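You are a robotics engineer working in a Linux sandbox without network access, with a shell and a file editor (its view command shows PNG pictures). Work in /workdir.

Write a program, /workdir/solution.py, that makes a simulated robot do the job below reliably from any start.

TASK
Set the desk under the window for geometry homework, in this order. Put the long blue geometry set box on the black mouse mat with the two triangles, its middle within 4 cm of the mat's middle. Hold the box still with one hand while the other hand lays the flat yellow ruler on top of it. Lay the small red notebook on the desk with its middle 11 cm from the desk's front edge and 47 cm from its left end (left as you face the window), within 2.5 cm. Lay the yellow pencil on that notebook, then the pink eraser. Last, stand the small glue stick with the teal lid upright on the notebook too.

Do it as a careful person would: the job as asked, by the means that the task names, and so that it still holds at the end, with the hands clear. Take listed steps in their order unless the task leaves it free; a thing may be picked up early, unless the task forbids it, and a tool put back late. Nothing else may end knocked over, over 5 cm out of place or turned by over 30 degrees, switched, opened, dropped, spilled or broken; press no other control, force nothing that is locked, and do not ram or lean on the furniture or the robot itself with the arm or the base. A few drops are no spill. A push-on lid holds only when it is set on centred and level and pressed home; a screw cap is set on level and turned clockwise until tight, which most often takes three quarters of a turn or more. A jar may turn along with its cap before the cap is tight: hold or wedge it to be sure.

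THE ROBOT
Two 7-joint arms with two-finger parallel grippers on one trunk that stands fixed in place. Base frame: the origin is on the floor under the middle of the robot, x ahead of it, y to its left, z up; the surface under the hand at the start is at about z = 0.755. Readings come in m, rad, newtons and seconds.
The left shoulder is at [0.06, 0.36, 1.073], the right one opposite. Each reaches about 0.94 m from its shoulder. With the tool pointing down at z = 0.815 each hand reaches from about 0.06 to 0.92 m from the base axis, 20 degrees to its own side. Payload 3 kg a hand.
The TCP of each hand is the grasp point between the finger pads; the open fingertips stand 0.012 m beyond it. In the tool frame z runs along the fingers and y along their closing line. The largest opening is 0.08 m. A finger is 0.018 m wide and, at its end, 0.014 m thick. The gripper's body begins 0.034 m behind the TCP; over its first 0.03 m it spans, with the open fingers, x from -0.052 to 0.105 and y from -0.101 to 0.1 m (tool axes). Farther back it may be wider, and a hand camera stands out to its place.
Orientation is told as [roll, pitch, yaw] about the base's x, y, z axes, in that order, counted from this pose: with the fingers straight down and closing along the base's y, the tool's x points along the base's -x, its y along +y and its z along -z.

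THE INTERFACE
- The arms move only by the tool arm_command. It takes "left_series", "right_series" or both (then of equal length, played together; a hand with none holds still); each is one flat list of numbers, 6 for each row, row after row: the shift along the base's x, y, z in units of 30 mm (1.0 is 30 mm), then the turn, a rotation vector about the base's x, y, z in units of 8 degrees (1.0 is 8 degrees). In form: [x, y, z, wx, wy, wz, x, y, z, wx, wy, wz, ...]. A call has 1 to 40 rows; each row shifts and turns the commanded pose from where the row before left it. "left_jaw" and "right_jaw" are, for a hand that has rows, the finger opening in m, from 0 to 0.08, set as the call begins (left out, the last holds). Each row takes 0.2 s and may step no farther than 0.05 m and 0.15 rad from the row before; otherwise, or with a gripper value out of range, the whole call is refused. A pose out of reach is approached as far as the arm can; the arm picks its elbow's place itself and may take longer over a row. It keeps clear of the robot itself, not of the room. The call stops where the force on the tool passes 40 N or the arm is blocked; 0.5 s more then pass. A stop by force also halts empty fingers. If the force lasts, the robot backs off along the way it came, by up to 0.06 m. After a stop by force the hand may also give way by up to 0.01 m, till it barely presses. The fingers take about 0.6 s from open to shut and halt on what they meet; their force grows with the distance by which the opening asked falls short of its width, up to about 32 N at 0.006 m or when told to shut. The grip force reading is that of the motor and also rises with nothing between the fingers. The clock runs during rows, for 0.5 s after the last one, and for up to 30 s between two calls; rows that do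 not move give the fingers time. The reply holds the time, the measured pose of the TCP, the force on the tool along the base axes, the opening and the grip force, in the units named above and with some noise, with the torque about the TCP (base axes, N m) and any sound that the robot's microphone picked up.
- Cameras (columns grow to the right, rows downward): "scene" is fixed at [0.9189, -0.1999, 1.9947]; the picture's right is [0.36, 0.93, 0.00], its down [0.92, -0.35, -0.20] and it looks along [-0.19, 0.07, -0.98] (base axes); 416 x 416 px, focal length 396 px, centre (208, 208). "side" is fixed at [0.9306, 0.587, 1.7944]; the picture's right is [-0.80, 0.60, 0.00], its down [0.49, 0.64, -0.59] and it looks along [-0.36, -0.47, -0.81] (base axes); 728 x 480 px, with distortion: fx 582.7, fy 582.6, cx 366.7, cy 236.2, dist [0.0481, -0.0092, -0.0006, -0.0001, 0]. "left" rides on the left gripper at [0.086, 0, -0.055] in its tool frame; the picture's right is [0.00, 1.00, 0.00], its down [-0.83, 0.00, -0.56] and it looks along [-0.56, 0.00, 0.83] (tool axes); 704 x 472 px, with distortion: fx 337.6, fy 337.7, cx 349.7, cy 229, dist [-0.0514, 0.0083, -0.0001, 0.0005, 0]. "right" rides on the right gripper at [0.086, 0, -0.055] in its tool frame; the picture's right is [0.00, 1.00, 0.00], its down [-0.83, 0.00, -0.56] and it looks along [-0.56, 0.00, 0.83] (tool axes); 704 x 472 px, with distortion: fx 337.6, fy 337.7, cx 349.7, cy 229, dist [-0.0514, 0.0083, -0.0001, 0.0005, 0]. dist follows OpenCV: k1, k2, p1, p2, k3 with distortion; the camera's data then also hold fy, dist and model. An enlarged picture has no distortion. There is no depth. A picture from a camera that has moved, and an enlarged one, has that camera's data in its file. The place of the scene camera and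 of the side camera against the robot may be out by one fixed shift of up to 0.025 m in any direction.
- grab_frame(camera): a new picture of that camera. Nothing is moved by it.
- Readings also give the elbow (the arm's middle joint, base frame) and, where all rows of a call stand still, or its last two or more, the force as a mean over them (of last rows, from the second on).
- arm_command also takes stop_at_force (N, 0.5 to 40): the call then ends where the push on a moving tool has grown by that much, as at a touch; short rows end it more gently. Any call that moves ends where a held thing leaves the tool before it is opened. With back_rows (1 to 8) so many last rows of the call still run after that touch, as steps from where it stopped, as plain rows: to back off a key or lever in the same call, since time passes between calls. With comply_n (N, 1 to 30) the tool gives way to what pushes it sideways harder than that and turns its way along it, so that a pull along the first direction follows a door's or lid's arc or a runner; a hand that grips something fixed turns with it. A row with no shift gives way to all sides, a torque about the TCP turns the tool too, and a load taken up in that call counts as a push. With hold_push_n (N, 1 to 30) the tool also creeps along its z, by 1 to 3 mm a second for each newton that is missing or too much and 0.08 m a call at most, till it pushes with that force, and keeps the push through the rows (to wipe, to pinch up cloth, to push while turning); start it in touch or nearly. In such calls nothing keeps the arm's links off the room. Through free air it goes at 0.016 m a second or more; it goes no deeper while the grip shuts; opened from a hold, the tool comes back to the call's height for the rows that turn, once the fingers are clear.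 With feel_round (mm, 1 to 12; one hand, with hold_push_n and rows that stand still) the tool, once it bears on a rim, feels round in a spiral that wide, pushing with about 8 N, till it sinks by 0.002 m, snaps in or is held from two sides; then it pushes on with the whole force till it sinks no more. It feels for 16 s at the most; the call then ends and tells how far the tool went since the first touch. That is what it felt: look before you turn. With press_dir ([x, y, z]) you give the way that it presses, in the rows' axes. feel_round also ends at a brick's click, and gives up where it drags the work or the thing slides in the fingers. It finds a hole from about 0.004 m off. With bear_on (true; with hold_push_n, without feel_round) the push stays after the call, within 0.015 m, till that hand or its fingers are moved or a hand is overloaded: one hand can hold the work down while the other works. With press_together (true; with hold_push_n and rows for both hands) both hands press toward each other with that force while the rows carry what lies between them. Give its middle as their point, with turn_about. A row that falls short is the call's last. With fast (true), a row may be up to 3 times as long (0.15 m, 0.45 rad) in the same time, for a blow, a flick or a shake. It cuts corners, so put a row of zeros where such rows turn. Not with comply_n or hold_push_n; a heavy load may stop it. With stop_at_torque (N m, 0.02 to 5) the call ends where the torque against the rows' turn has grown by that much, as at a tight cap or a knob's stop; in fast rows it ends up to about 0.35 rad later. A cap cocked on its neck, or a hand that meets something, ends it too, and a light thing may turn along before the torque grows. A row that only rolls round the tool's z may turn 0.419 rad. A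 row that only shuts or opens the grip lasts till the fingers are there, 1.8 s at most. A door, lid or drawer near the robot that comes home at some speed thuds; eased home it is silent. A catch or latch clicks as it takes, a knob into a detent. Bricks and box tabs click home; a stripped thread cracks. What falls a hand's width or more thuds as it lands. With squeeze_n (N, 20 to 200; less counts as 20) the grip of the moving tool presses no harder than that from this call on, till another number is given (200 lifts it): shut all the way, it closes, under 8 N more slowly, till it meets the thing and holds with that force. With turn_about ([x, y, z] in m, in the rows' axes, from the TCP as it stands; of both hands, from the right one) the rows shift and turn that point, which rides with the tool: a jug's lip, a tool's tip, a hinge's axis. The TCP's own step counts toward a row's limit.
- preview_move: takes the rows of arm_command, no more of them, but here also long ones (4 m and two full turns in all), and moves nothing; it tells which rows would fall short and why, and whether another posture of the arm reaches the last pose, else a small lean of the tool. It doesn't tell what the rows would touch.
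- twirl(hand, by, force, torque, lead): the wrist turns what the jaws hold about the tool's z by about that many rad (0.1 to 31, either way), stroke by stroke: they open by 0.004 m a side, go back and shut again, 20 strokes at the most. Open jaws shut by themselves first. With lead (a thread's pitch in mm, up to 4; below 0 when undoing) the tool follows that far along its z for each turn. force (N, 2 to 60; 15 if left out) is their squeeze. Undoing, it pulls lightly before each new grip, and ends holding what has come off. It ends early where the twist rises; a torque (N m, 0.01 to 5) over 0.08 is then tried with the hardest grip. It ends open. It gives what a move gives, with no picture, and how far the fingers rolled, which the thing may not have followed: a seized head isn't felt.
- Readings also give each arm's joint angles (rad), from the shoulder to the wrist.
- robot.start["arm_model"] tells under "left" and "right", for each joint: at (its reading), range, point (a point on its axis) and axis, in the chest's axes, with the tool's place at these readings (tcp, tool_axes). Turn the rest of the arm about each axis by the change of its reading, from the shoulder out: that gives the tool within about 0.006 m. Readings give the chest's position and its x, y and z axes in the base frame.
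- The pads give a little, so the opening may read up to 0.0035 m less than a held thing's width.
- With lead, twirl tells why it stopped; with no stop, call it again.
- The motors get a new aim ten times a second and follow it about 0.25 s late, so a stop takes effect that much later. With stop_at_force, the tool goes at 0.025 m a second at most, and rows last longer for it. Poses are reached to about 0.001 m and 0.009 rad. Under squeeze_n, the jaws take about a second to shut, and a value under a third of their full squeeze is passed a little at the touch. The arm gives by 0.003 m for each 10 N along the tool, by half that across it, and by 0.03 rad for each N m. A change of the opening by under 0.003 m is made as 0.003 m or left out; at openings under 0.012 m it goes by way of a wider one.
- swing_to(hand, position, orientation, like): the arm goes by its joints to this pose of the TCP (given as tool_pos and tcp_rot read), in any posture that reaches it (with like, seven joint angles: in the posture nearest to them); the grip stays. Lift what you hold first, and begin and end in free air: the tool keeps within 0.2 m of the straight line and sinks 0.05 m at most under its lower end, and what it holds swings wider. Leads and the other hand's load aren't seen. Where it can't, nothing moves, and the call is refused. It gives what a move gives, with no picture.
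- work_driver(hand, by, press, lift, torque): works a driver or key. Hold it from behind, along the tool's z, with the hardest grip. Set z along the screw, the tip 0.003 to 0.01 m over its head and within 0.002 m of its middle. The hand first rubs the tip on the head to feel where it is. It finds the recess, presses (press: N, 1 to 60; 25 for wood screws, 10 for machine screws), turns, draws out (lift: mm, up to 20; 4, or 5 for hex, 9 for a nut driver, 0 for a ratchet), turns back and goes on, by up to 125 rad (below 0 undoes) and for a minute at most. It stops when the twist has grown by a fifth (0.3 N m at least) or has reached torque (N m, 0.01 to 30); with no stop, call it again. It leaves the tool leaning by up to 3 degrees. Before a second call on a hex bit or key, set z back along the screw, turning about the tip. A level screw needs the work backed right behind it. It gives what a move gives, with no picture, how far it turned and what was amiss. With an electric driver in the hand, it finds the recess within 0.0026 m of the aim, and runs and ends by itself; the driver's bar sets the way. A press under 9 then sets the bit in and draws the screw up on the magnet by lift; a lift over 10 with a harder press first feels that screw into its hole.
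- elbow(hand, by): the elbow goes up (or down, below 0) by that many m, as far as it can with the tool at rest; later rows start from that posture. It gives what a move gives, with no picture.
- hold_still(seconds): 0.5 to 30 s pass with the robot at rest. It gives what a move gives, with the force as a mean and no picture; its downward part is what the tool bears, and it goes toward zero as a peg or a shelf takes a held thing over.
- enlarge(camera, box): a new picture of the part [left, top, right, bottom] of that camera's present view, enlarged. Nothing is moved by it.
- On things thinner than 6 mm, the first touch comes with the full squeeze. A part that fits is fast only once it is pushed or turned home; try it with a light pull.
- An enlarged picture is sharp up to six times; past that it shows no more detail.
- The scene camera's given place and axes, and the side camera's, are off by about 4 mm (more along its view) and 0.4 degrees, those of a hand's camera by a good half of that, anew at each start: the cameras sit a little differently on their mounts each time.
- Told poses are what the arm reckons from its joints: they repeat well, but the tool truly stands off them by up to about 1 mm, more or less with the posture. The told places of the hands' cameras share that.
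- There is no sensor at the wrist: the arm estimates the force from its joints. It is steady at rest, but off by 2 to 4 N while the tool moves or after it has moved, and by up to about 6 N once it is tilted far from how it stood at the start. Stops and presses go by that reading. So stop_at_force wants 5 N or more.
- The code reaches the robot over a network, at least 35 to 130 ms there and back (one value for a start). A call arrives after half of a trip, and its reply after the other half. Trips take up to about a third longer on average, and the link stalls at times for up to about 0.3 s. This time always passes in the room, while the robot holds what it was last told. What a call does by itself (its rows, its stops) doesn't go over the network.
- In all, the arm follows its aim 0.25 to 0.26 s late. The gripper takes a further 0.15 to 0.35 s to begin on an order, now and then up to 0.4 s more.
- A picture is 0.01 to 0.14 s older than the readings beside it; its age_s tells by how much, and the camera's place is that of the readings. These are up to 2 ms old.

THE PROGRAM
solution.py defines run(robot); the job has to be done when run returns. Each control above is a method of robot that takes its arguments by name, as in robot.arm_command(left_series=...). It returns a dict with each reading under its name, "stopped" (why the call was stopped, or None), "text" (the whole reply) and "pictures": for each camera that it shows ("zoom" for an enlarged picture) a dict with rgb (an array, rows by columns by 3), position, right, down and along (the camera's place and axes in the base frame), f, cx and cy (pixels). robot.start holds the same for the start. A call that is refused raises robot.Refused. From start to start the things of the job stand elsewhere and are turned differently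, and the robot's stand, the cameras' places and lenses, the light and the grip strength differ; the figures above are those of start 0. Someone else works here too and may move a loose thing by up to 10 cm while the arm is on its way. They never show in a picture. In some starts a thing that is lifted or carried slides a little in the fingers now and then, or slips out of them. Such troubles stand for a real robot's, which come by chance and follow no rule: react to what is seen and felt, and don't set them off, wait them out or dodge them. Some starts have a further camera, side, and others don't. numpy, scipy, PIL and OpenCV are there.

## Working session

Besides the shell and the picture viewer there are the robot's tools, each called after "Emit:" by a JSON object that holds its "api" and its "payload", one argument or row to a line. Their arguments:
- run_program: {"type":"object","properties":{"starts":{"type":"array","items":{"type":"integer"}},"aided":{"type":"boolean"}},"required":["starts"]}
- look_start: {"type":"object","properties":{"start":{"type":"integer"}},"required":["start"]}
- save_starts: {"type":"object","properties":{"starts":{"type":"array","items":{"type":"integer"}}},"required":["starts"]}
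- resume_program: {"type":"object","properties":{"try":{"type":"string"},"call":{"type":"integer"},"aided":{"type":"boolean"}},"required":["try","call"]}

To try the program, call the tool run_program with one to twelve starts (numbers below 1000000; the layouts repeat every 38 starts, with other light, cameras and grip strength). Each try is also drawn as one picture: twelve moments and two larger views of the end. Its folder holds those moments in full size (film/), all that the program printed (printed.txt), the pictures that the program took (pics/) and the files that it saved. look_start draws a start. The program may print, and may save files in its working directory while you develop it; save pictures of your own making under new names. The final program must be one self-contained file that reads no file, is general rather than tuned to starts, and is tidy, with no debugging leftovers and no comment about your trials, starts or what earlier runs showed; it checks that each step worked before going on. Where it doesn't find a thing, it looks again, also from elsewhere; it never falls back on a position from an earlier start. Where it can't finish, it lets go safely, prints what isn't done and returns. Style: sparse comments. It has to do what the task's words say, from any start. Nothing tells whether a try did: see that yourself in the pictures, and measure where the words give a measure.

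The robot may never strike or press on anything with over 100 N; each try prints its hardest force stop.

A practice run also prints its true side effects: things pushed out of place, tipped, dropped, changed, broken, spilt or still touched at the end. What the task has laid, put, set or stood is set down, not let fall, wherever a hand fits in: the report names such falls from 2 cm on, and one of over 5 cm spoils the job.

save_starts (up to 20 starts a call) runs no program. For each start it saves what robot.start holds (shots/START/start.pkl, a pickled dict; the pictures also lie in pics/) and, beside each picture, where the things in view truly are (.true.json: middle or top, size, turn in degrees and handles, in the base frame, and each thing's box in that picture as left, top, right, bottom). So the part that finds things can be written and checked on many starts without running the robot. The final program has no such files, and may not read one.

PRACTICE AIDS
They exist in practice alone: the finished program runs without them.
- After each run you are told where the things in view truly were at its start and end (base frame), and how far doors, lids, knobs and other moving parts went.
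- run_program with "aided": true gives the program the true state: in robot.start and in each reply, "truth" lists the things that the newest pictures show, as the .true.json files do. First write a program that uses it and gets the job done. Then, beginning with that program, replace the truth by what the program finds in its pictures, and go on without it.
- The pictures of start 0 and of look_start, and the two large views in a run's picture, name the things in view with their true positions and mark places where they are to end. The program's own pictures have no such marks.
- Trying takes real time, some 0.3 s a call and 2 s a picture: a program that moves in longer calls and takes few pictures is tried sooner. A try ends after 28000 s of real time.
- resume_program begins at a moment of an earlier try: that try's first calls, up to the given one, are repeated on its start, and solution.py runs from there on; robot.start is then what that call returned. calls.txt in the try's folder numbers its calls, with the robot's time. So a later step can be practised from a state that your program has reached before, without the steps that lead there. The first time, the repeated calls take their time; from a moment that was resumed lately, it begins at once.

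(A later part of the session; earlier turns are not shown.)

Emit:
{"api": "run_program", "payload": {
  "starts": [1023,1024,1025,1026,1027,1028,1029,1030,1031,1032,1033,1034]
}}

```text
start 1023: the program ran to its end; ended at 325 s after 131 calls; force stops 0; side effects: none; picture: runs/030_start1023/film.png
truly, at the start (base frame, m): geometry set box middle [0.685, -0.539, 0.797], turned -81.0 degrees; mouse mat middle [0.77, -0.07, 0.756], turned -90.0 degrees; ruler middle [0.555, 0.023, 0.756], turned -179.0 degrees; notebook middle [0.61, 0.368, 0.81], turned 1.0 degrees; window desk top [0.79, -0.05, 0.755], turned -90.0 degrees; pencil middle [0.62, -0.12, 0.758], turned -90.0 degrees; big pink eraser middle [0.56, -0.408, 0.764], turned -1.0 degrees; glue stick middle [0.71, 0.13, 0.78], turned -90.0 degrees; glue stick lid middle [0.71, 0.13, 0.812], turned -90.0 degrees; workbook middle [0.649, 0.363, 0.798], turned -83.0 degrees; workbook middle [0.647, 0.367, 0.789], turned -84.0 degrees; earphone case middle [0.72, 0.365, 0.828], turned -85.0 degrees; workbook middle [0.652, 0.362, 0.781], turned -90.0 degrees; workbook middle [0.65, 0.366, 0.774], turned -86.0 degrees; workbook middle [0.653, 0.365, 0.767], turned -86.0 degrees; workbook middle [0.652, 0.363, 0.759], turned -83.0 degrees
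truly, at the end (base frame, m): geometry set box middle [0.771, -0.068, 0.8], turned -90.0 degrees; mouse mat middle [0.77, -0.07, 0.756], turned -90.0 degrees; ruler middle [0.773, -0.09, 0.844], turned -91.0 degrees; notebook middle [0.592, 0.071, 0.762], turned 0.0 degrees; window desk top [0.79, -0.05, 0.755], turned -90.0 degrees; pencil middle [0.565, 0.063, 0.772], turned -89.0 degrees; big pink eraser middle [0.615, 0.046, 0.777], turned 91.0 degrees; glue stick middle [0.606, 0.11, 0.794], turned -105.0 degrees; pen middle [0.55, -0.51, 0.759], turned -90.0 degrees; workbook middle [0.649, 0.362, 0.798], turned -83.0 degrees; workbook middle [0.647, 0.367, 0.789], turned -84.0 degrees; workbook middle [0.652, 0.362, 0.781], turned -90.0 degrees; workbook middle [0.65, 0.366, 0.774], turned -86.0 degrees; workbook middle [0.653, 0.365, 0.767], turned -86.0 degrees; workbook middle [0.652, 0.363, 0.759], turned -83.0 degrees; earphone case middle [0.72, 0.364, 0.828], turned -85.0 degrees
truly, parts that move: desk lamp head turns from 0 (shut) to 50 (open) degrees: 0.1 at the start, 0.1 to 0.1 on the way, 0.1 at the end; monitor power key slides from 0 (shut) to 2 (open) mm: -0 at the start, -0 to -0 on the way, -0 at the end; grey laptop lid turns from 0 (shut) to 110 (open) degrees: -0 at the start, -0 to -0 on the way, -0 at the end; desk lamp key slides from 0 (shut) to 2 (open) mm: -0 at the start, -0 to -0 on the way, -0 at the end; hand fan rotor turns from 0 (shut) to 360 (open) degrees: -0 at the start, -0 to -0 on the way, -0 at the end
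The desk is set.

start 1024: the program ran to its end; ended at 354 s after 138 calls; force stops 0; side effects: none; picture: runs/030_start1024/film.png
truly, at the start (base frame, m): geometry set box middle [0.653, -0.342, 0.797], turned -110.0 degrees; mouse mat middle [0.794, -0.036, 0.756], turned 82.0 degrees; ruler middle [0.577, 0.069, 0.756], turned -166.0 degrees; notebook middle [0.61, 0.368, 0.81], turned 1.0 degrees; window desk top [0.79, -0.05, 0.755], turned -90.0 degrees; pencil middle [0.62, -0.12, 0.758], turned -90.0 degrees; big pink eraser middle [0.777, -0.527, 0.764], turned -71.0 degrees; glue stick middle [0.71, 0.13, 0.78], turned -90.0 degrees; glue stick lid middle [0.71, 0.13, 0.812], turned -90.0 degrees; workbook middle [0.649, 0.363, 0.798], turned -83.0 degrees; earphone case middle [0.72, 0.365, 0.828], turned -85.0 degrees; workbook middle [0.647, 0.367, 0.789], turned -84.0 degrees; workbook middle [0.652, 0.363, 0.781], turned -90.0 degrees; workbook middle [0.65, 0.367, 0.774], turned -86.0 degrees; workbook middle [0.653, 0.365, 0.767], turned -86.0 degrees; workbook middle [0.652, 0.364, 0.759], turned -83.0 degrees
truly, at the end (base frame, m): geometry set box middle [0.783, -0.036, 0.8], turned -90.0 degrees; mouse mat middle [0.794, -0.036, 0.756], turned 82.0 degrees; ruler middle [0.785, -0.064, 0.844], turned -90.0 degrees; notebook middle [0.595, 0.07, 0.762], turned -1.0 degrees; window desk top [0.79, -0.05, 0.755], turned -90.0 degrees; pencil middle [0.566, 0.063, 0.772], turned -90.0 degrees; big pink eraser middle [0.617, 0.043, 0.777], turned -90.0 degrees; glue stick middle [0.609, 0.108, 0.794], turned -103.0 degrees; pen middle [0.55, -0.51, 0.759], turned -90.0 degrees; workbook middle [0.649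, 0.362, 0.798], turned -83.0 degrees; workbook middle [0.647, 0.367, 0.789], turned -84.0 degrees; workbook middle [0.652, 0.362, 0.781], turned -90.0 degrees; workbook middle [0.65, 0.366, 0.774], turned -86.0 degrees; workbook middle [0.653, 0.365, 0.767], turned -86.0 degrees; workbook middle [0.652, 0.364, 0.759], turned -83.0 degrees; earphone case middle [0.72, 0.365, 0.828], turned -85.0 degrees
truly, parts that move: desk lamp head turns from 0 (shut) to 50 (open) degrees: 0.1 at the start, 0.1 to 0.1 on the way, 0.1 at the end; monitor power key slides from 0 (shut) to 2 (open) mm: -0 at the start, -0 to -0 on the way, -0 at the end; grey laptop lid turns from 0 (shut) to 110 (open) degrees: -0 at the start, -0 to -0 on the way, -0 at the end; desk lamp key slides from 0 (shut) to 2 (open) mm: -0 at the start, -0 to -0 on the way, -0 at the end; hand fan rotor turns from 0 (shut) to 360 (open) degrees: -0 at the start, -0 to -0 on the way, -0 at the end
The desk is set.

start 1025: the program ran to its end; ended at 339 s after 141 calls; force stops 0; side effects: none; picture: runs/030_start1025/film.png
truly, at the start (base frame, m): geometry set box middle [0.716, -0.304, 0.797], turned -4.0 degrees; mouse mat middle [0.77, -0.12, 0.756], turned -90.0 degrees; ruler middle [0.595, -0.101, 0.756], turned 101.0 degrees; notebook middle [0.61, 0.318, 0.81], turned 1.0 degrees; window desk top [0.79, -0.1, 0.755], turned -90.0 degrees; pencil middle [0.569, -0.289, 0.758], turned 91.0 degrees; big pink eraser middle [0.719, -0.595, 0.764], turned -25.0 degrees; glue stick middle [0.71, 0.08, 0.78], turned -90.0 degrees; glue stick lid middle [0.71, 0.08, 0.812], turned -90.0 degrees; earphone case middle [0.72, 0.315, 0.828], turned -85.0 degrees;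 workbook middle [0.649, 0.313, 0.798], turned -83.0 degrees; workbook middle [0.647, 0.317, 0.789], turned -84.0 degrees; workbook middle [0.652, 0.312, 0.781], turned -90.0 degrees; workbook middle [0.65, 0.316, 0.774], turned -86.0 degrees; workbook middle [0.653, 0.315, 0.767], turned -86.0 degrees; pen middle [0.55, -0.56, 0.759], turned -90.0 degrees
truly, at the end (base frame, m): geometry set box middle [0.769, -0.118, 0.8], turned 90.0 degrees; mouse mat middle [0.77, -0.12, 0.756], turned -90.0 degrees; ruler middle [0.768, -0.14, 0.844], turned 90.0 degrees; notebook middle [0.593, 0.019, 0.762], turned 0.0 degrees; window desk top [0.79, -0.1, 0.755], turned -90.0 degrees; pencil middle [0.564, 0.025, 0.772], turned 91.0 degrees; big pink eraser middle [0.614, -0.009, 0.777], turned -89.0 degrees; glue stick middle [0.605, 0.054, 0.794], turned -102.0 degrees; pen middle [0.55, -0.56, 0.759], turned -90.0 degrees; workbook middle [0.649, 0.312, 0.798], turned -83.0 degrees; workbook middle [0.647, 0.317, 0.789], turned -84.0 degrees; workbook middle [0.652, 0.312, 0.781], turned -90.0 degrees; workbook middle [0.65, 0.316, 0.774], turned -86.0 degrees; workbook middle [0.653, 0.315, 0.767], turned -86.0 degrees; workbook middle [0.652, 0.313, 0.759], turned -83.0 degrees
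truly, parts that move: desk lamp head turns from 0 (shut) to 50 (open) degrees: 0.1 at the start, 0.1 to 0.1 on the way, 0.1 at the end; monitor power key slides from 0 (shut) to 2 (open) mm: -0 at the start, -0 to -0 on the way, -0 at the end; grey laptop lid turns from 0 (shut) to 110 (open) degrees: -0 at the start, -0 to -0 on the way, -0 at the end; desk lamp key slides from 0 (shut) to 2 (open) mm: -0 at the start, -0 to -0 on the way, -0 at the end; hand fan rotor turns from 0 (shut) to 360 (open) degrees: -0 at the start, -0 to -0 on the way, -0 at the end
Trying again: the box may have moved.
The desk is set.

start 1026: the program ran to its end; ended at 337 s after 139 calls; force stops 0; side effects: none; picture: runs/030_start1026/film.png
truly, at the start (base frame, m): geometry set box middle [0.634, -0.325, 0.797], turned -100.0 degrees; mouse mat middle [0.72, -0.07, 0.756], turned -90.0 degrees; ruler middle [0.482, -0.201, 0.756], turned 54.0 degrees; notebook middle [0.56, 0.368, 0.81], turned 1.0 degrees; window desk top [0.74, -0.05, 0.755], turned -90.0 degrees; pencil middle [0.57, -0.12, 0.758], turned -90.0 degrees; big pink eraser middle [0.755, -0.415, 0.764], turned 81.0 degrees; glue stick middle [0.66, 0.13, 0.78], turned -90.0 degrees; glue stick lid middle [0.66, 0.13, 0.812], turned -90.0 degrees; workbook middle [0.599, 0.363, 0.798], turned -83.0 degrees; earphone case middle [0.67, 0.365, 0.828], turned -85.0 degrees; workbook middle [0.597, 0.367, 0.789], turned -84.0 degrees; workbook middle [0.602, 0.362, 0.781], turned -90.0 degrees; workbook middle [0.6, 0.366, 0.774], turned -86.0 degrees; workbook middle [0.603, 0.365, 0.767], turned -86.0 degrees; workbook middle [0.602, 0.363, 0.759], turned -83.0 degrees
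truly, at the end (base frame, m): geometry set box middle [0.717, -0.072, 0.8], turned -90.0 degrees; mouse mat middle [0.72, -0.07, 0.756], turned -90.0 degrees; ruler middle [0.718, -0.095, 0.844], turned 90.0 degrees; notebook middle [0.543, 0.069, 0.762], turned 0.0 degrees; window desk top [0.74, -0.05, 0.755], turned -90.0 degrees; pencil middle [0.511, 0.064, 0.772], turned -90.0 degrees; big pink eraser middle [0.562, 0.042, 0.777], turned 90.0 degrees; glue stick middle [0.552, 0.103, 0.794], turned -95.0 degrees; pen middle [0.5, -0.51, 0.759], turned -90.0 degrees; workbook middle [0.599, 0.362, 0.798], turned -83.0 degrees; workbook middle [0.597, 0.367, 0.789], turned -84.0 degrees; workbook middle [0.602, 0.362, 0.781], turned -90.0 degrees; workbook middle [0.6, 0.366, 0.774], turned -86.0 degrees; workbook middle [0.603, 0.365, 0.767], turned -86.0 degrees; workbook middle [0.602, 0.363, 0.759], turned -83.0 degrees; earphone case middle [0.67, 0.365, 0.828], turned -85.0 degrees
truly, parts that move: desk lamp head turns from 0 (shut) to 50 (open) degrees: 0.1 at the start, 0.1 to 0.1 on the way, 0.1 at the end; monitor power key slides from 0 (shut) to 2 (open) mm: -0 at the start, -0 to -0 on the way, -0 at the end; grey laptop lid turns from 0 (shut) to 110 (open) degrees: -0 at the start, -0 to -0 on the way, -0 at the end; desk lamp key slides from 0 (shut) to 2 (open) mm: -0 at the start, -0 to -0 on the way, -0 at the end; hand fan rotor turns from 0 (shut) to 360 (open) degrees: -0 at the start, -0 to -0 on the way, -0 at the end
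Trying again: the ruler may have moved.
The desk is set.

start 1027: the program ran to its end; ended at 332 s after 139 calls; force stops 0; side effects: none; picture: runs/030_start1027/film.png
truly, at the start (base frame, m): geometry set box middle [0.648, -0.458, 0.797], turned 111.0 degrees; mouse mat middle [0.734, -0.091, 0.756], turned 98.0 degrees; ruler middle [0.514, -0.067, 0.756], turned -93.0 degrees; notebook middle [0.56, 0.368, 0.81], turned 1.0 degrees; window desk top [0.74, -0.05, 0.755], turned -90.0 degrees; pencil middle [0.557, -0.156, 0.758], turned 89.0 degrees; big pink eraser middle [0.495, -0.241, 0.764], turned 41.0 degrees; glue stick middle [0.66, 0.13, 0.78], turned -90.0 degrees; glue stick lid middle [0.66, 0.13, 0.812], turned -90.0 degrees; workbook middle [0.599, 0.363, 0.798], turned -83.0 degrees; workbook middle [0.597, 0.367, 0.789], turned -84.0 degrees; workbook middle [0.602, 0.362, 0.781], turned -90.0 degrees; earphone case middle [0.67, 0.365, 0.828], turned -85.0 degrees; workbook middle [0.6, 0.366, 0.774], turned -86.0 degrees; workbook middle [0.603, 0.365, 0.767], turned -86.0 degrees; workbook middle [0.602, 0.363, 0.759], turned -83.0 degrees
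truly, at the end (base frame, m): geometry set box middle [0.731, -0.095, 0.8], turned 90.0 degrees; mouse mat middle [0.734, -0.091, 0.756], turned 98.0 degrees; ruler middle [0.729, -0.122, 0.844], turned -91.0 degrees; notebook middle [0.542, 0.071, 0.762], turned 0.0 degrees; window desk top [0.74, -0.05, 0.755], turned -90.0 degrees; pencil middle [0.513, 0.078, 0.772], turned 91.0 degrees; big pink eraser middle [0.563, 0.046, 0.777], turned 90.0 degrees; glue stick middle [0.554, 0.106, 0.794], turned -100.0 degrees; pen middle [0.5, -0.51, 0.759], turned -90.0 degrees; workbook middle [0.599, 0.362, 0.798], turned -83.0 degrees; workbook middle [0.597, 0.367, 0.789], turned -84.0 degrees; workbook middle [0.602, 0.362, 0.781], turned -90.0 degrees; workbook middle [0.6, 0.366, 0.774], turned -86.0 degrees; workbook middle [0.603, 0.365, 0.767], turned -86.0 degrees; workbook middle [0.602, 0.363, 0.759], turned -83.0 degrees; earphone case middle [0.67, 0.365, 0.828], turned -85.0 degrees
truly, parts that move: desk lamp head turns from 0 (shut) to 50 (open) degrees: 0.1 at the start, 0.1 to 0.1 on the way, 0.1 at the end; monitor power key slides from 0 (shut) to 2 (open) mm: -0 at the start, -0 to -0 on the way, -0 at the end; grey laptop lid turns from 0 (shut) to 110 (open) degrees: -0 at the start, -0 to -0 on the way, -0 at the end; desk lamp key slides from 0 (shut) to 2 (open) mm: -0 at the start, -0 to -0 on the way, -0 at the end; hand fan rotor turns from 0 (shut) to 360 (open) degrees: -0 at the start, -0 to -0 on the way, -0 at the end
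Trying again: the box may have moved.
The desk is set.

start 1028: the program ran to its end; ended at 440 s after 176 calls; force stops 0; side effects: none; picture: runs/030_start1028/film.png
truly, at the start (base frame, m): geometry set box middle [0.807, -0.518, 0.797], turned 125.0 degrees; mouse mat middle [0.82, -0.07, 0.756], turned -90.0 degrees; ruler middle [0.602, -0.083, 0.756], turned -105.0 degrees; notebook middle [0.66, 0.368, 0.81], turned 1.0 degrees; window desk top [0.84, -0.05, 0.755], turned -90.0 degrees; pencil middle [0.67, -0.12, 0.758], turned -90.0 degrees; big pink eraser middle [0.649, -0.478, 0.764], turned 46.0 degrees; glue stick middle [0.76, 0.13, 0.78], turned -90.0 degrees; glue stick lid middle [0.76, 0.13, 0.812], turned -90.0 degrees; workbook middle [0.699, 0.363, 0.798], turned -83.0 degrees; workbook middle [0.697, 0.367, 0.789], turned -84.0 degrees; workbook middle [0.702, 0.362, 0.781], turned -90.0 degrees; earphone case middle [0.77, 0.365, 0.828], turned -85.0 degrees; workbook middle [0.7, 0.366, 0.774], turned -86.0 degrees; workbook middle [0.703, 0.365, 0.767], turned -86.0 degrees; workbook middle [0.702, 0.363, 0.759], turned -83.0 degrees
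truly, at the end (base frame, m): geometry set box middle [0.804, -0.073, 0.8], turned 94.0 degrees; mouse mat middle [0.82, -0.07, 0.756], turned -90.0 degrees; ruler middle [0.807, -0.108, 0.844], turned -86.0 degrees; notebook middle [0.644, 0.069, 0.762], turned 0.0 degrees; window desk top [0.84, -0.05, 0.755], turned -90.0 degrees; pencil middle [0.618, 0.059, 0.772], turned -90.0 degrees; big pink eraser middle [0.668, 0.035, 0.777], turned 90.0 degrees; glue stick middle [0.661, 0.108, 0.794], turned -110.0 degrees; pen middle [0.6, -0.51, 0.759], turned -90.0 degrees; workbook middle [0.699, 0.362, 0.798], turned -83.0 degrees; workbook middle [0.697, 0.367, 0.789], turned -84.0 degrees; workbook middle [0.702, 0.362, 0.781], turned -90.0 degrees
truly, parts that move: desk lamp head turns from 0 (shut) to 50 (open) degrees: 0.1 at the start, 0.1 to 0.1 on the way, 0.1 at the end; monitor power key slides from 0 (shut) to 2 (open) mm: -0 at the start, -0 to -0 on the way, -0 at the end; grey laptop lid turns from 0 (shut) to 110 (open) degrees: -0 at the start, -0 to -0 on the way, -0 at the end; desk lamp key slides from 0 (shut) to 2 (open) mm: -0 at the start, -0 to -0 on the way, -0 at the end
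Trying again: the ruler may have moved.
Trying again: the glue slipped out.
The desk is set.

start 1029: the program ran to its end; ended at 322 s after 130 calls; force stops 0; side effects: none; picture: runs/030_start1029/film.png
truly, at the start (base frame, m): geometry set box middle [0.768, -0.343, 0.797], turned -84.0 degrees; mouse mat middle [0.77, -0.02, 0.756], turned -90.0 degrees; ruler middle [0.526, 0.048, 0.756], turned 89.0 degrees; notebook middle [0.61, 0.418, 0.81], turned 1.0 degrees; window desk top [0.79, 0.0, 0.755], turned -90.0 degrees; pencil middle [0.556, -0.136, 0.758], turned -60.0 degrees; big pink eraser middle [0.617, -0.375, 0.764], turned 21.0 degrees; glue stick middle [0.71, 0.18, 0.78], turned -90.0 degrees; glue stick lid middle [0.71, 0.18, 0.812], turned -90.0 degrees; workbook middle [0.649, 0.413, 0.798], turned -83.0 degrees; earphone case middle [0.72, 0.415, 0.828], turned -85.0 degrees; workbook middle [0.647, 0.417, 0.789], turned -84.0 degrees; workbook middle [0.652, 0.412, 0.781], turned -90.0 degrees; workbook middle [0.65, 0.416, 0.774], turned -86.0 degrees; workbook middle [0.653, 0.415, 0.767], turned -86.0 degrees; workbook middle [0.652, 0.413, 0.759], turned -83.0 degrees
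truly, at the end (base frame, m): geometry set box middle [0.775, -0.02, 0.8], turned -90.0 degrees; mouse mat middle [0.77, -0.02, 0.756], turned -90.0 degrees; ruler middle [0.775, -0.045, 0.844], turned 90.0 degrees; notebook middle [0.595, 0.117, 0.762], turned 0.0 degrees; window desk top [0.79, 0.0, 0.755], turned -90.0 degrees; pencil middle [0.569, 0.11, 0.772], turned -89.0 degrees; big pink eraser middle [0.62, 0.09, 0.777], turned 91.0 degrees; glue stick middle [0.61, 0.154, 0.794], turned -106.0 degrees; pen middle [0.55, -0.46, 0.759], turned -90.0 degrees; workbook middle [0.649, 0.412, 0.798], turned -83.0 degrees; workbook middle [0.647, 0.417, 0.789], turned -84.0 degrees; workbook middle [0.652, 0.412, 0.781], turned -90.0 degrees; workbook middle [0.65, 0.416, 0.774], turned -86.0 degrees; workbook middle [0.653, 0.415, 0.767], turned -86.0 degrees; workbook middle [0.652, 0.413, 0.759], turned -83.0 degrees; earphone case middle [0.72, 0.414, 0.828], turned -85.0 degrees
truly, parts that move: desk lamp head turns from 0 (shut) to 50 (open) degrees: 0.1 at the start, 0.1 to 0.1 on the way, 0.1 at the end; monitor power key slides from 0 (shut) to 2 (open) mm: -0 at the start, -0 to -0 on the way, -0 at the end; grey laptop lid turns from 0 (shut) to 110 (open) degrees: -0 at the start, -0 to -0 on the way, -0 at the end; desk lamp key slides from 0 (shut) to 2 (open) mm: -0 at the start, -0 to -0 on the way, -0 at the end; hand fan rotor turns from 0 (shut) to 360 (open) degrees: -0 at the start, -0 to -0 on the way, -0 at the end
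The desk is set.

start 1030: the program ran to its end; ended at 331 s after 132 calls; force stops 0; side effects: none; picture: runs/030_start1030/film.png
truly, at the start (base frame, m): geometry set box middle [0.74, -0.32, 0.797], turned 76.0 degrees; mouse mat middle [0.77, -0.07, 0.756], turned -90.0 degrees; ruler middle [0.579, -0.093, 0.756], turned 95.0 degrees; notebook middle [0.61, 0.368, 0.81], turned 1.0 degrees; window desk top [0.79, -0.05, 0.755], turned -90.0 degrees; pencil middle [0.524, -0.119, 0.758], turned -87.0 degrees; big pink eraser middle [0.615, -0.323, 0.764], turned -66.0 degrees; glue stick middle [0.71, 0.13, 0.78], turned -90.0 degrees; glue stick lid middle [0.71, 0.13, 0.812], turned -90.0 degrees; workbook middle [0.649, 0.363, 0.798], turned -83.0 degrees; workbook middle [0.647, 0.367, 0.789], turned -84.0 degrees; workbook middle [0.652, 0.363, 0.781], turned -90.0 degrees; workbook middle [0.65, 0.367, 0.774], turned -86.0 degrees; earphone case middle [0.72, 0.365, 0.828], turned -85.0 degrees; workbook middle [0.653, 0.365, 0.767], turned -86.0 degrees; workbook middle [0.652, 0.364, 0.759], turned -83.0 degrees
truly, at the end (base frame, m): geometry set box middle [0.768, -0.071, 0.8], turned 90.0 degrees; mouse mat middle [0.77, -0.07, 0.756], turned -90.0 degrees; ruler middle [0.767, -0.095, 0.844], turned 90.0 degrees; notebook middle [0.593, 0.07, 0.762], turned 0.0 degrees; window desk top [0.79, -0.05, 0.755], turned -90.0 degrees; pencil middle [0.561, 0.065, 0.772], turned -90.0 degrees; big pink eraser middle [0.612, 0.041, 0.777], turned -90.0 degrees; glue stick middle [0.602, 0.103, 0.794], turned -101.0 degrees; pen middle [0.55, -0.51, 0.759], turned -90.0 degrees; workbook middle [0.649, 0.363,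 0.798], turned -83.0 degrees; workbook middle [0.647, 0.367, 0.789], turned -84.0 degrees; workbook middle [0.652, 0.362, 0.781], turned -90.0 degrees; workbook middle [0.65, 0.366, 0.774], turned -86.0 degrees; workbook middle [0.653, 0.365, 0.767], turned -86.0 degrees; workbook middle [0.652, 0.364, 0.759], turned -83.0 degrees; earphone case middle [0.72, 0.365, 0.828], turned -85.0 degrees
truly, parts that move: desk lamp head turns from 0 (shut) to 50 (open) degrees: 0.1 at the start, 0.1 to 0.1 on the way, 0.1 at the end; monitor power key slides from 0 (shut) to 2 (open) mm: -0 at the start, -0 to -0 on the way, -0 at the end; grey laptop lid turns from 0 (shut) to 110 (open) degrees: -0 at the start, -0 to -0 on the way, -0 at the end; desk lamp key slides from 0 (shut) to 2 (open) mm: -0 at the start, -0 to -0 on the way, -0 at the end; hand fan rotor turns from 0 (shut) to 360 (open) degrees: -0 at the start, -0 to -0 on the way, -0 at the end
The desk is set.

start 1031: the program ran to its end; ended at 337 s after 134 calls; force stops 0; side effects: none; picture: runs/030_start1031/film.png
truly, at the start (base frame, m): geometry set box middle [0.581, -0.314, 0.797], turned -147.0 degrees; mouse mat middle [0.77, -0.07, 0.756], turned -90.0 degrees; ruler middle [0.516, -0.017, 0.756], turned -93.0 degrees; notebook middle [0.61, 0.368, 0.81], turned 1.0 degrees; window desk top [0.79, -0.05, 0.755], turned -90.0 degrees; pencil middle [0.716, -0.291, 0.758], turned -99.0 degrees; big pink eraser middle [0.723, -0.458, 0.764], turned 159.0 degrees; glue stick middle [0.71, 0.13, 0.78], turned -90.0 degrees; workbook middle [0.649, 0.363, 0.798], turned -83.0 degrees; glue stick lid middle [0.71, 0.13, 0.812], turned -90.0 degrees; earphone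 case middle [0.72, 0.365, 0.828], turned -85.0 degrees; workbook middle [0.647, 0.367, 0.789], turned -84.0 degrees; workbook middle [0.652, 0.362, 0.781], turned -90.0 degrees; workbook middle [0.65, 0.366, 0.774], turned -86.0 degrees; workbook middle [0.653, 0.365, 0.767], turned -86.0 degrees; workbook middle [0.652, 0.363, 0.759], turned -83.0 degrees
truly, at the end (base frame, m): geometry set box middle [0.776, -0.083, 0.8], turned -90.0 degrees; mouse mat middle [0.77, -0.07, 0.756], turned -90.0 degrees; ruler middle [0.778, -0.106, 0.844], turned -91.0 degrees; notebook middle [0.593, 0.068, 0.762], turned -1.0 degrees; window desk top [0.79, -0.05, 0.755], turned -90.0 degrees; pencil middle [0.564, 0.062, 0.772], turned -91.0 degrees; big pink eraser middle [0.619, 0.04, 0.777], turned 90.0 degrees; glue stick middle [0.606, 0.104, 0.794], turned -94.0 degrees; pen middle [0.55, -0.51, 0.759], turned -90.0 degrees; workbook middle [0.649, 0.362, 0.798], turned -83.0 degrees; workbook middle [0.647, 0.367, 0.789], turned -84.0 degrees; workbook middle [0.652, 0.362, 0.781], turned -90.0 degrees; workbook middle [0.65, 0.366, 0.774], turned -86.0 degrees; workbook middle [0.653, 0.365, 0.767], turned -86.0 degrees; workbook middle [0.652, 0.363, 0.759], turned -83.0 degrees; earphone case middle [0.72, 0.365, 0.828], turned -85.0 degrees
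truly, parts that move: desk lamp head turns from 0 (shut) to 50 (open) degrees: 0.1 at the start, 0.1 to 0.1 on the way, 0.1 at the end; monitor power key slides from 0 (shut) to 2 (open) mm: -0 at the start, -0 to -0 on the way, -0 at the end; grey laptop lid turns from 0 (shut) to 110 (open) degrees: -0 at the start, -0 to -0 on the way, -0 at the end; desk lamp key slides from 0 (shut) to 2 (open) mm: -0 at the start, -0 to -0 on the way, -0 at the end; hand fan rotor turns from 0 (shut) to 360 (open) degrees: -0 at the start, -0 to -0 on the way, -0 at the end
The desk is set.

start 1032: the program ran to its end; ended at 320 s after 130 calls; force stops 0; side effects: none; picture: runs/030_start1032/film.png
truly, at the start (base frame, m): geometry set box middle [0.717, -0.491, 0.797], turned -60.0 degrees; mouse mat middle [0.791, -0.036, 0.756], turned -91.0 degrees; ruler middle [0.595, 0.087, 0.756], turned 69.0 degrees; notebook middle [0.61, 0.368, 0.81], turned 1.0 degrees; window desk top [0.79, -0.05, 0.755], turned -90.0 degrees; pencil middle [0.757, -0.283, 0.758], turned 89.0 degrees; big pink eraser middle [0.532, -0.251, 0.764], turned -152.0 degrees; glue stick middle [0.71, 0.13, 0.78], turned -90.0 degrees; glue stick lid middle [0.71, 0.13, 0.812], turned -90.0 degrees; workbook middle [0.649, 0.363, 0.798], turned -83.0 degrees; workbook middle [0.647, 0.367, 0.789], turned -84.0 degrees; workbook middle [0.652, 0.363, 0.781], turned -90.0 degrees; earphone case middle [0.72, 0.365, 0.828], turned -85.0 degrees; workbook middle [0.65, 0.367, 0.774], turned -86.0 degrees; workbook middle [0.653, 0.365, 0.767], turned -86.0 degrees; pen middle [0.55, -0.51, 0.759], turned -90.0 degrees
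truly, at the end (base frame, m): geometry set box middle [0.784, -0.036, 0.8], turned -90.0 degrees; mouse mat middle [0.791, -0.036, 0.756], turned -91.0 degrees; ruler middle [0.783, -0.061, 0.844], turned 90.0 degrees; notebook middle [0.595, 0.07, 0.762], turned 0.0 degrees; window desk top [0.79, -0.05, 0.755], turned -90.0 degrees; pencil middle [0.565, 0.076, 0.772], turned 91.0 degrees; big pink eraser middle [0.62, 0.04, 0.777], turned -88.0 degrees; glue stick middle [0.603, 0.103, 0.794], turned -102.0 degrees; pen middle [0.55, -0.51, 0.759], turned -90.0 degrees; workbook middle [0.649, 0.362, 0.798], turned -83.0 degrees; workbook middle [0.647, 0.367, 0.789], turned -84.0 degrees; workbook middle [0.652, 0.362, 0.781], turned -90.0 degrees; workbook middle [0.65, 0.366, 0.774], turned -86.0 degrees; workbook middle [0.653, 0.365, 0.767], turned -86.0 degrees; workbook middle [0.652, 0.364, 0.759], turned -83.0 degrees; earphone case middle [0.72, 0.365, 0.828], turned -85.0 degrees
truly, parts that move: desk lamp head turns from 0 (shut) to 50 (open) degrees: 0.1 at the start, 0.1 to 0.1 on the way, 0.1 at the end; monitor power key slides from 0 (shut) to 2 (open) mm: -0 at the start, -0 to -0 on the way, -0 at the end; grey laptop lid turns from 0 (shut) to 110 (open) degrees: -0 at the start, -0 to -0 on the way, -0 at the end; desk lamp key slides from 0 (shut) to 2 (open) mm: -0 at the start, -0 to -0 on the way, -0 at the end; hand fan rotor turns from 0 (shut) to 360 (open) degrees: -0 at the start, -0 to -0 on the way, -0 at the end
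The desk is set.

start 1033: the program ran to its end; ended at 398 s after 136 calls; force stops 0; side effects: none; picture: runs/030_start1033/film.png
truly, at the start (base frame, m): geometry set box middle [0.802, -0.387, 0.797], turned 132.0 degrees; mouse mat middle [0.82, -0.12, 0.756], turned -90.0 degrees; ruler middle [0.605, 0.007, 0.756], turned -59.0 degrees; notebook middle [0.66, 0.318, 0.81], turned 1.0 degrees; window desk top [0.84, -0.1, 0.755], turned -90.0 degrees; pencil middle [0.67, -0.17, 0.758], turned -90.0 degrees; big pink eraser middle [0.658, -0.547, 0.764], turned -30.0 degrees; glue stick middle [0.76, 0.08, 0.78], turned -90.0 degrees; workbook middle [0.699, 0.313, 0.798], turned -83.0 degrees; workbook middle [0.697, 0.317, 0.789], turned -84.0 degrees; earphone case middle [0.77, 0.315, 0.828], turned -85.0 degrees; workbook middle [0.702, 0.313, 0.781], turned -90.0 degrees; workbook middle [0.7, 0.317, 0.774], turned -86.0 degrees; workbook middle [0.703, 0.315, 0.767], turned -86.0 degrees; glue stick lid middle [0.76, 0.08, 0.812], turned -90.0 degrees; workbook middle [0.702, 0.314, 0.759], turned -83.0 degrees
truly, at the end (base frame, m): geometry set box middle [0.805, -0.121, 0.8], turned 105.0 degrees; mouse mat middle [0.82, -0.12, 0.756], turned -90.0 degrees; ruler middle [0.81, -0.143, 0.844], turned -75.0 degrees; notebook middle [0.647, 0.016, 0.762], turned 0.0 degrees; window desk top [0.84, -0.1, 0.755], turned -90.0 degrees; pencil middle [0.618, 0.008, 0.772], turned -89.0 degrees; big pink eraser middle [0.666, 0.037, 0.777], turned -90.0 degrees; glue stick middle [0.656, -0.024, 0.794], turned -148.0 degrees; pen middle [0.6, -0.56, 0.759], turned -90.0 degrees
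truly, parts that move: desk lamp head turns from 0 (shut) to 50 (open) degrees: 0.1 at the start, 0.1 to 0.1 on the way, 0.1 at the end; monitor power key slides from 0 (shut) to 2 (open) mm: -0 at the start, -0 to -0 on the way, -0 at the end; grey laptop lid turns from 0 (shut) to 110 (open) degrees: -0 at the start, -0 to -0 on the way, -0 at the end; desk lamp key slides from 0 (shut) to 2 (open) mm: -0 at the start, -0 to -0 on the way, -0 at the end; hand fan rotor turns from 0 (shut) to 360 (open) degrees: -0 at the start, -0 to -0 on the way, -0 at the end
The desk is set.

start 1034: the program ran to its end; ended at 378 s after 153 calls; force stops 0; side effects: none; picture: runs/030_start1034/film.png
truly, at the start (base frame, m): geometry set box middle [0.788, -0.423, 0.797], turned -125.0 degrees; mouse mat middle [0.82, -0.07, 0.756], turned -90.0 degrees; ruler middle [0.579, -0.059, 0.756], turned -107.0 degrees; notebook middle [0.66, 0.368, 0.81], turned 1.0 degrees; window desk top [0.84, -0.05, 0.755], turned -90.0 degrees; pencil middle [0.659, -0.182, 0.758], turned -98.0 degrees; big pink eraser middle [0.751, -0.263, 0.764], turned 161.0 degrees; glue stick middle [0.76, 0.13, 0.78], turned -90.0 degrees; workbook middle [0.699, 0.363, 0.798], turned -83.0 degrees; workbook middle [0.697, 0.367, 0.789], turned -84.0 degrees; glue stick lid middle [0.76, 0.13, 0.812], turned -90.0 degrees; workbook middle [0.702, 0.362, 0.781], turned -90.0 degrees; workbook middle [0.7, 0.366, 0.774], turned -86.0 degrees; workbook middle [0.703, 0.365, 0.767], turned -86.0 degrees; workbook middle [0.702, 0.363, 0.759], turned -83.0 degrees; earphone case middle [0.77, 0.365, 0.828], turned -85.0 degrees
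truly, at the end (base frame, m): geometry set box middle [0.801, -0.067, 0.8], turned -85.0 degrees; mouse mat middle [0.82, -0.07, 0.756], turned -90.0 degrees; ruler middle [0.803, -0.093, 0.844], turned -86.0 degrees; notebook middle [0.642, 0.066, 0.762], turned -1.0 degrees; window desk top [0.84, -0.05, 0.755], turned -90.0 degrees; pencil middle [0.615, 0.059, 0.772], turned -90.0 degrees; big pink eraser middle [0.666, 0.039, 0.777], turned 90.0 degrees; glue stick middle [0.655, 0.106, 0.794], turned -119.0 degrees; pen middle [0.6, -0.51, 0.759], turned -90.0 degrees; workbook middle [0.699, 0.362, 0.798], turned -83.0 degrees; workbook middle [0.697, 0.367, 0.789], turned -84.0 degrees
truly, parts that move: desk lamp head turns from 0 (shut) to 50 (open) degrees: 0.1 at the start, 0.1 to 0.1 on the way, 0.1 at the end; monitor power key slides from 0 (shut) to 2 (open) mm: -0 at the start, -0 to -0 on the way, -0 at the end; grey laptop lid turns from 0 (shut) to 110 (open) degrees: -0 at the start, -0 to -0 on the way, -0 at the end; desk lamp key slides from 0 (shut) to 2 (open) mm: -0 at the start, -0 to -0 on the way, -0 at the end; hand fan rotor turns from 0 (shut) to 360 (open) degrees: -0 at the start, -0 to -0 on the way, -0 at the end
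Trying again: the glue slipped out.
The desk is set.
```

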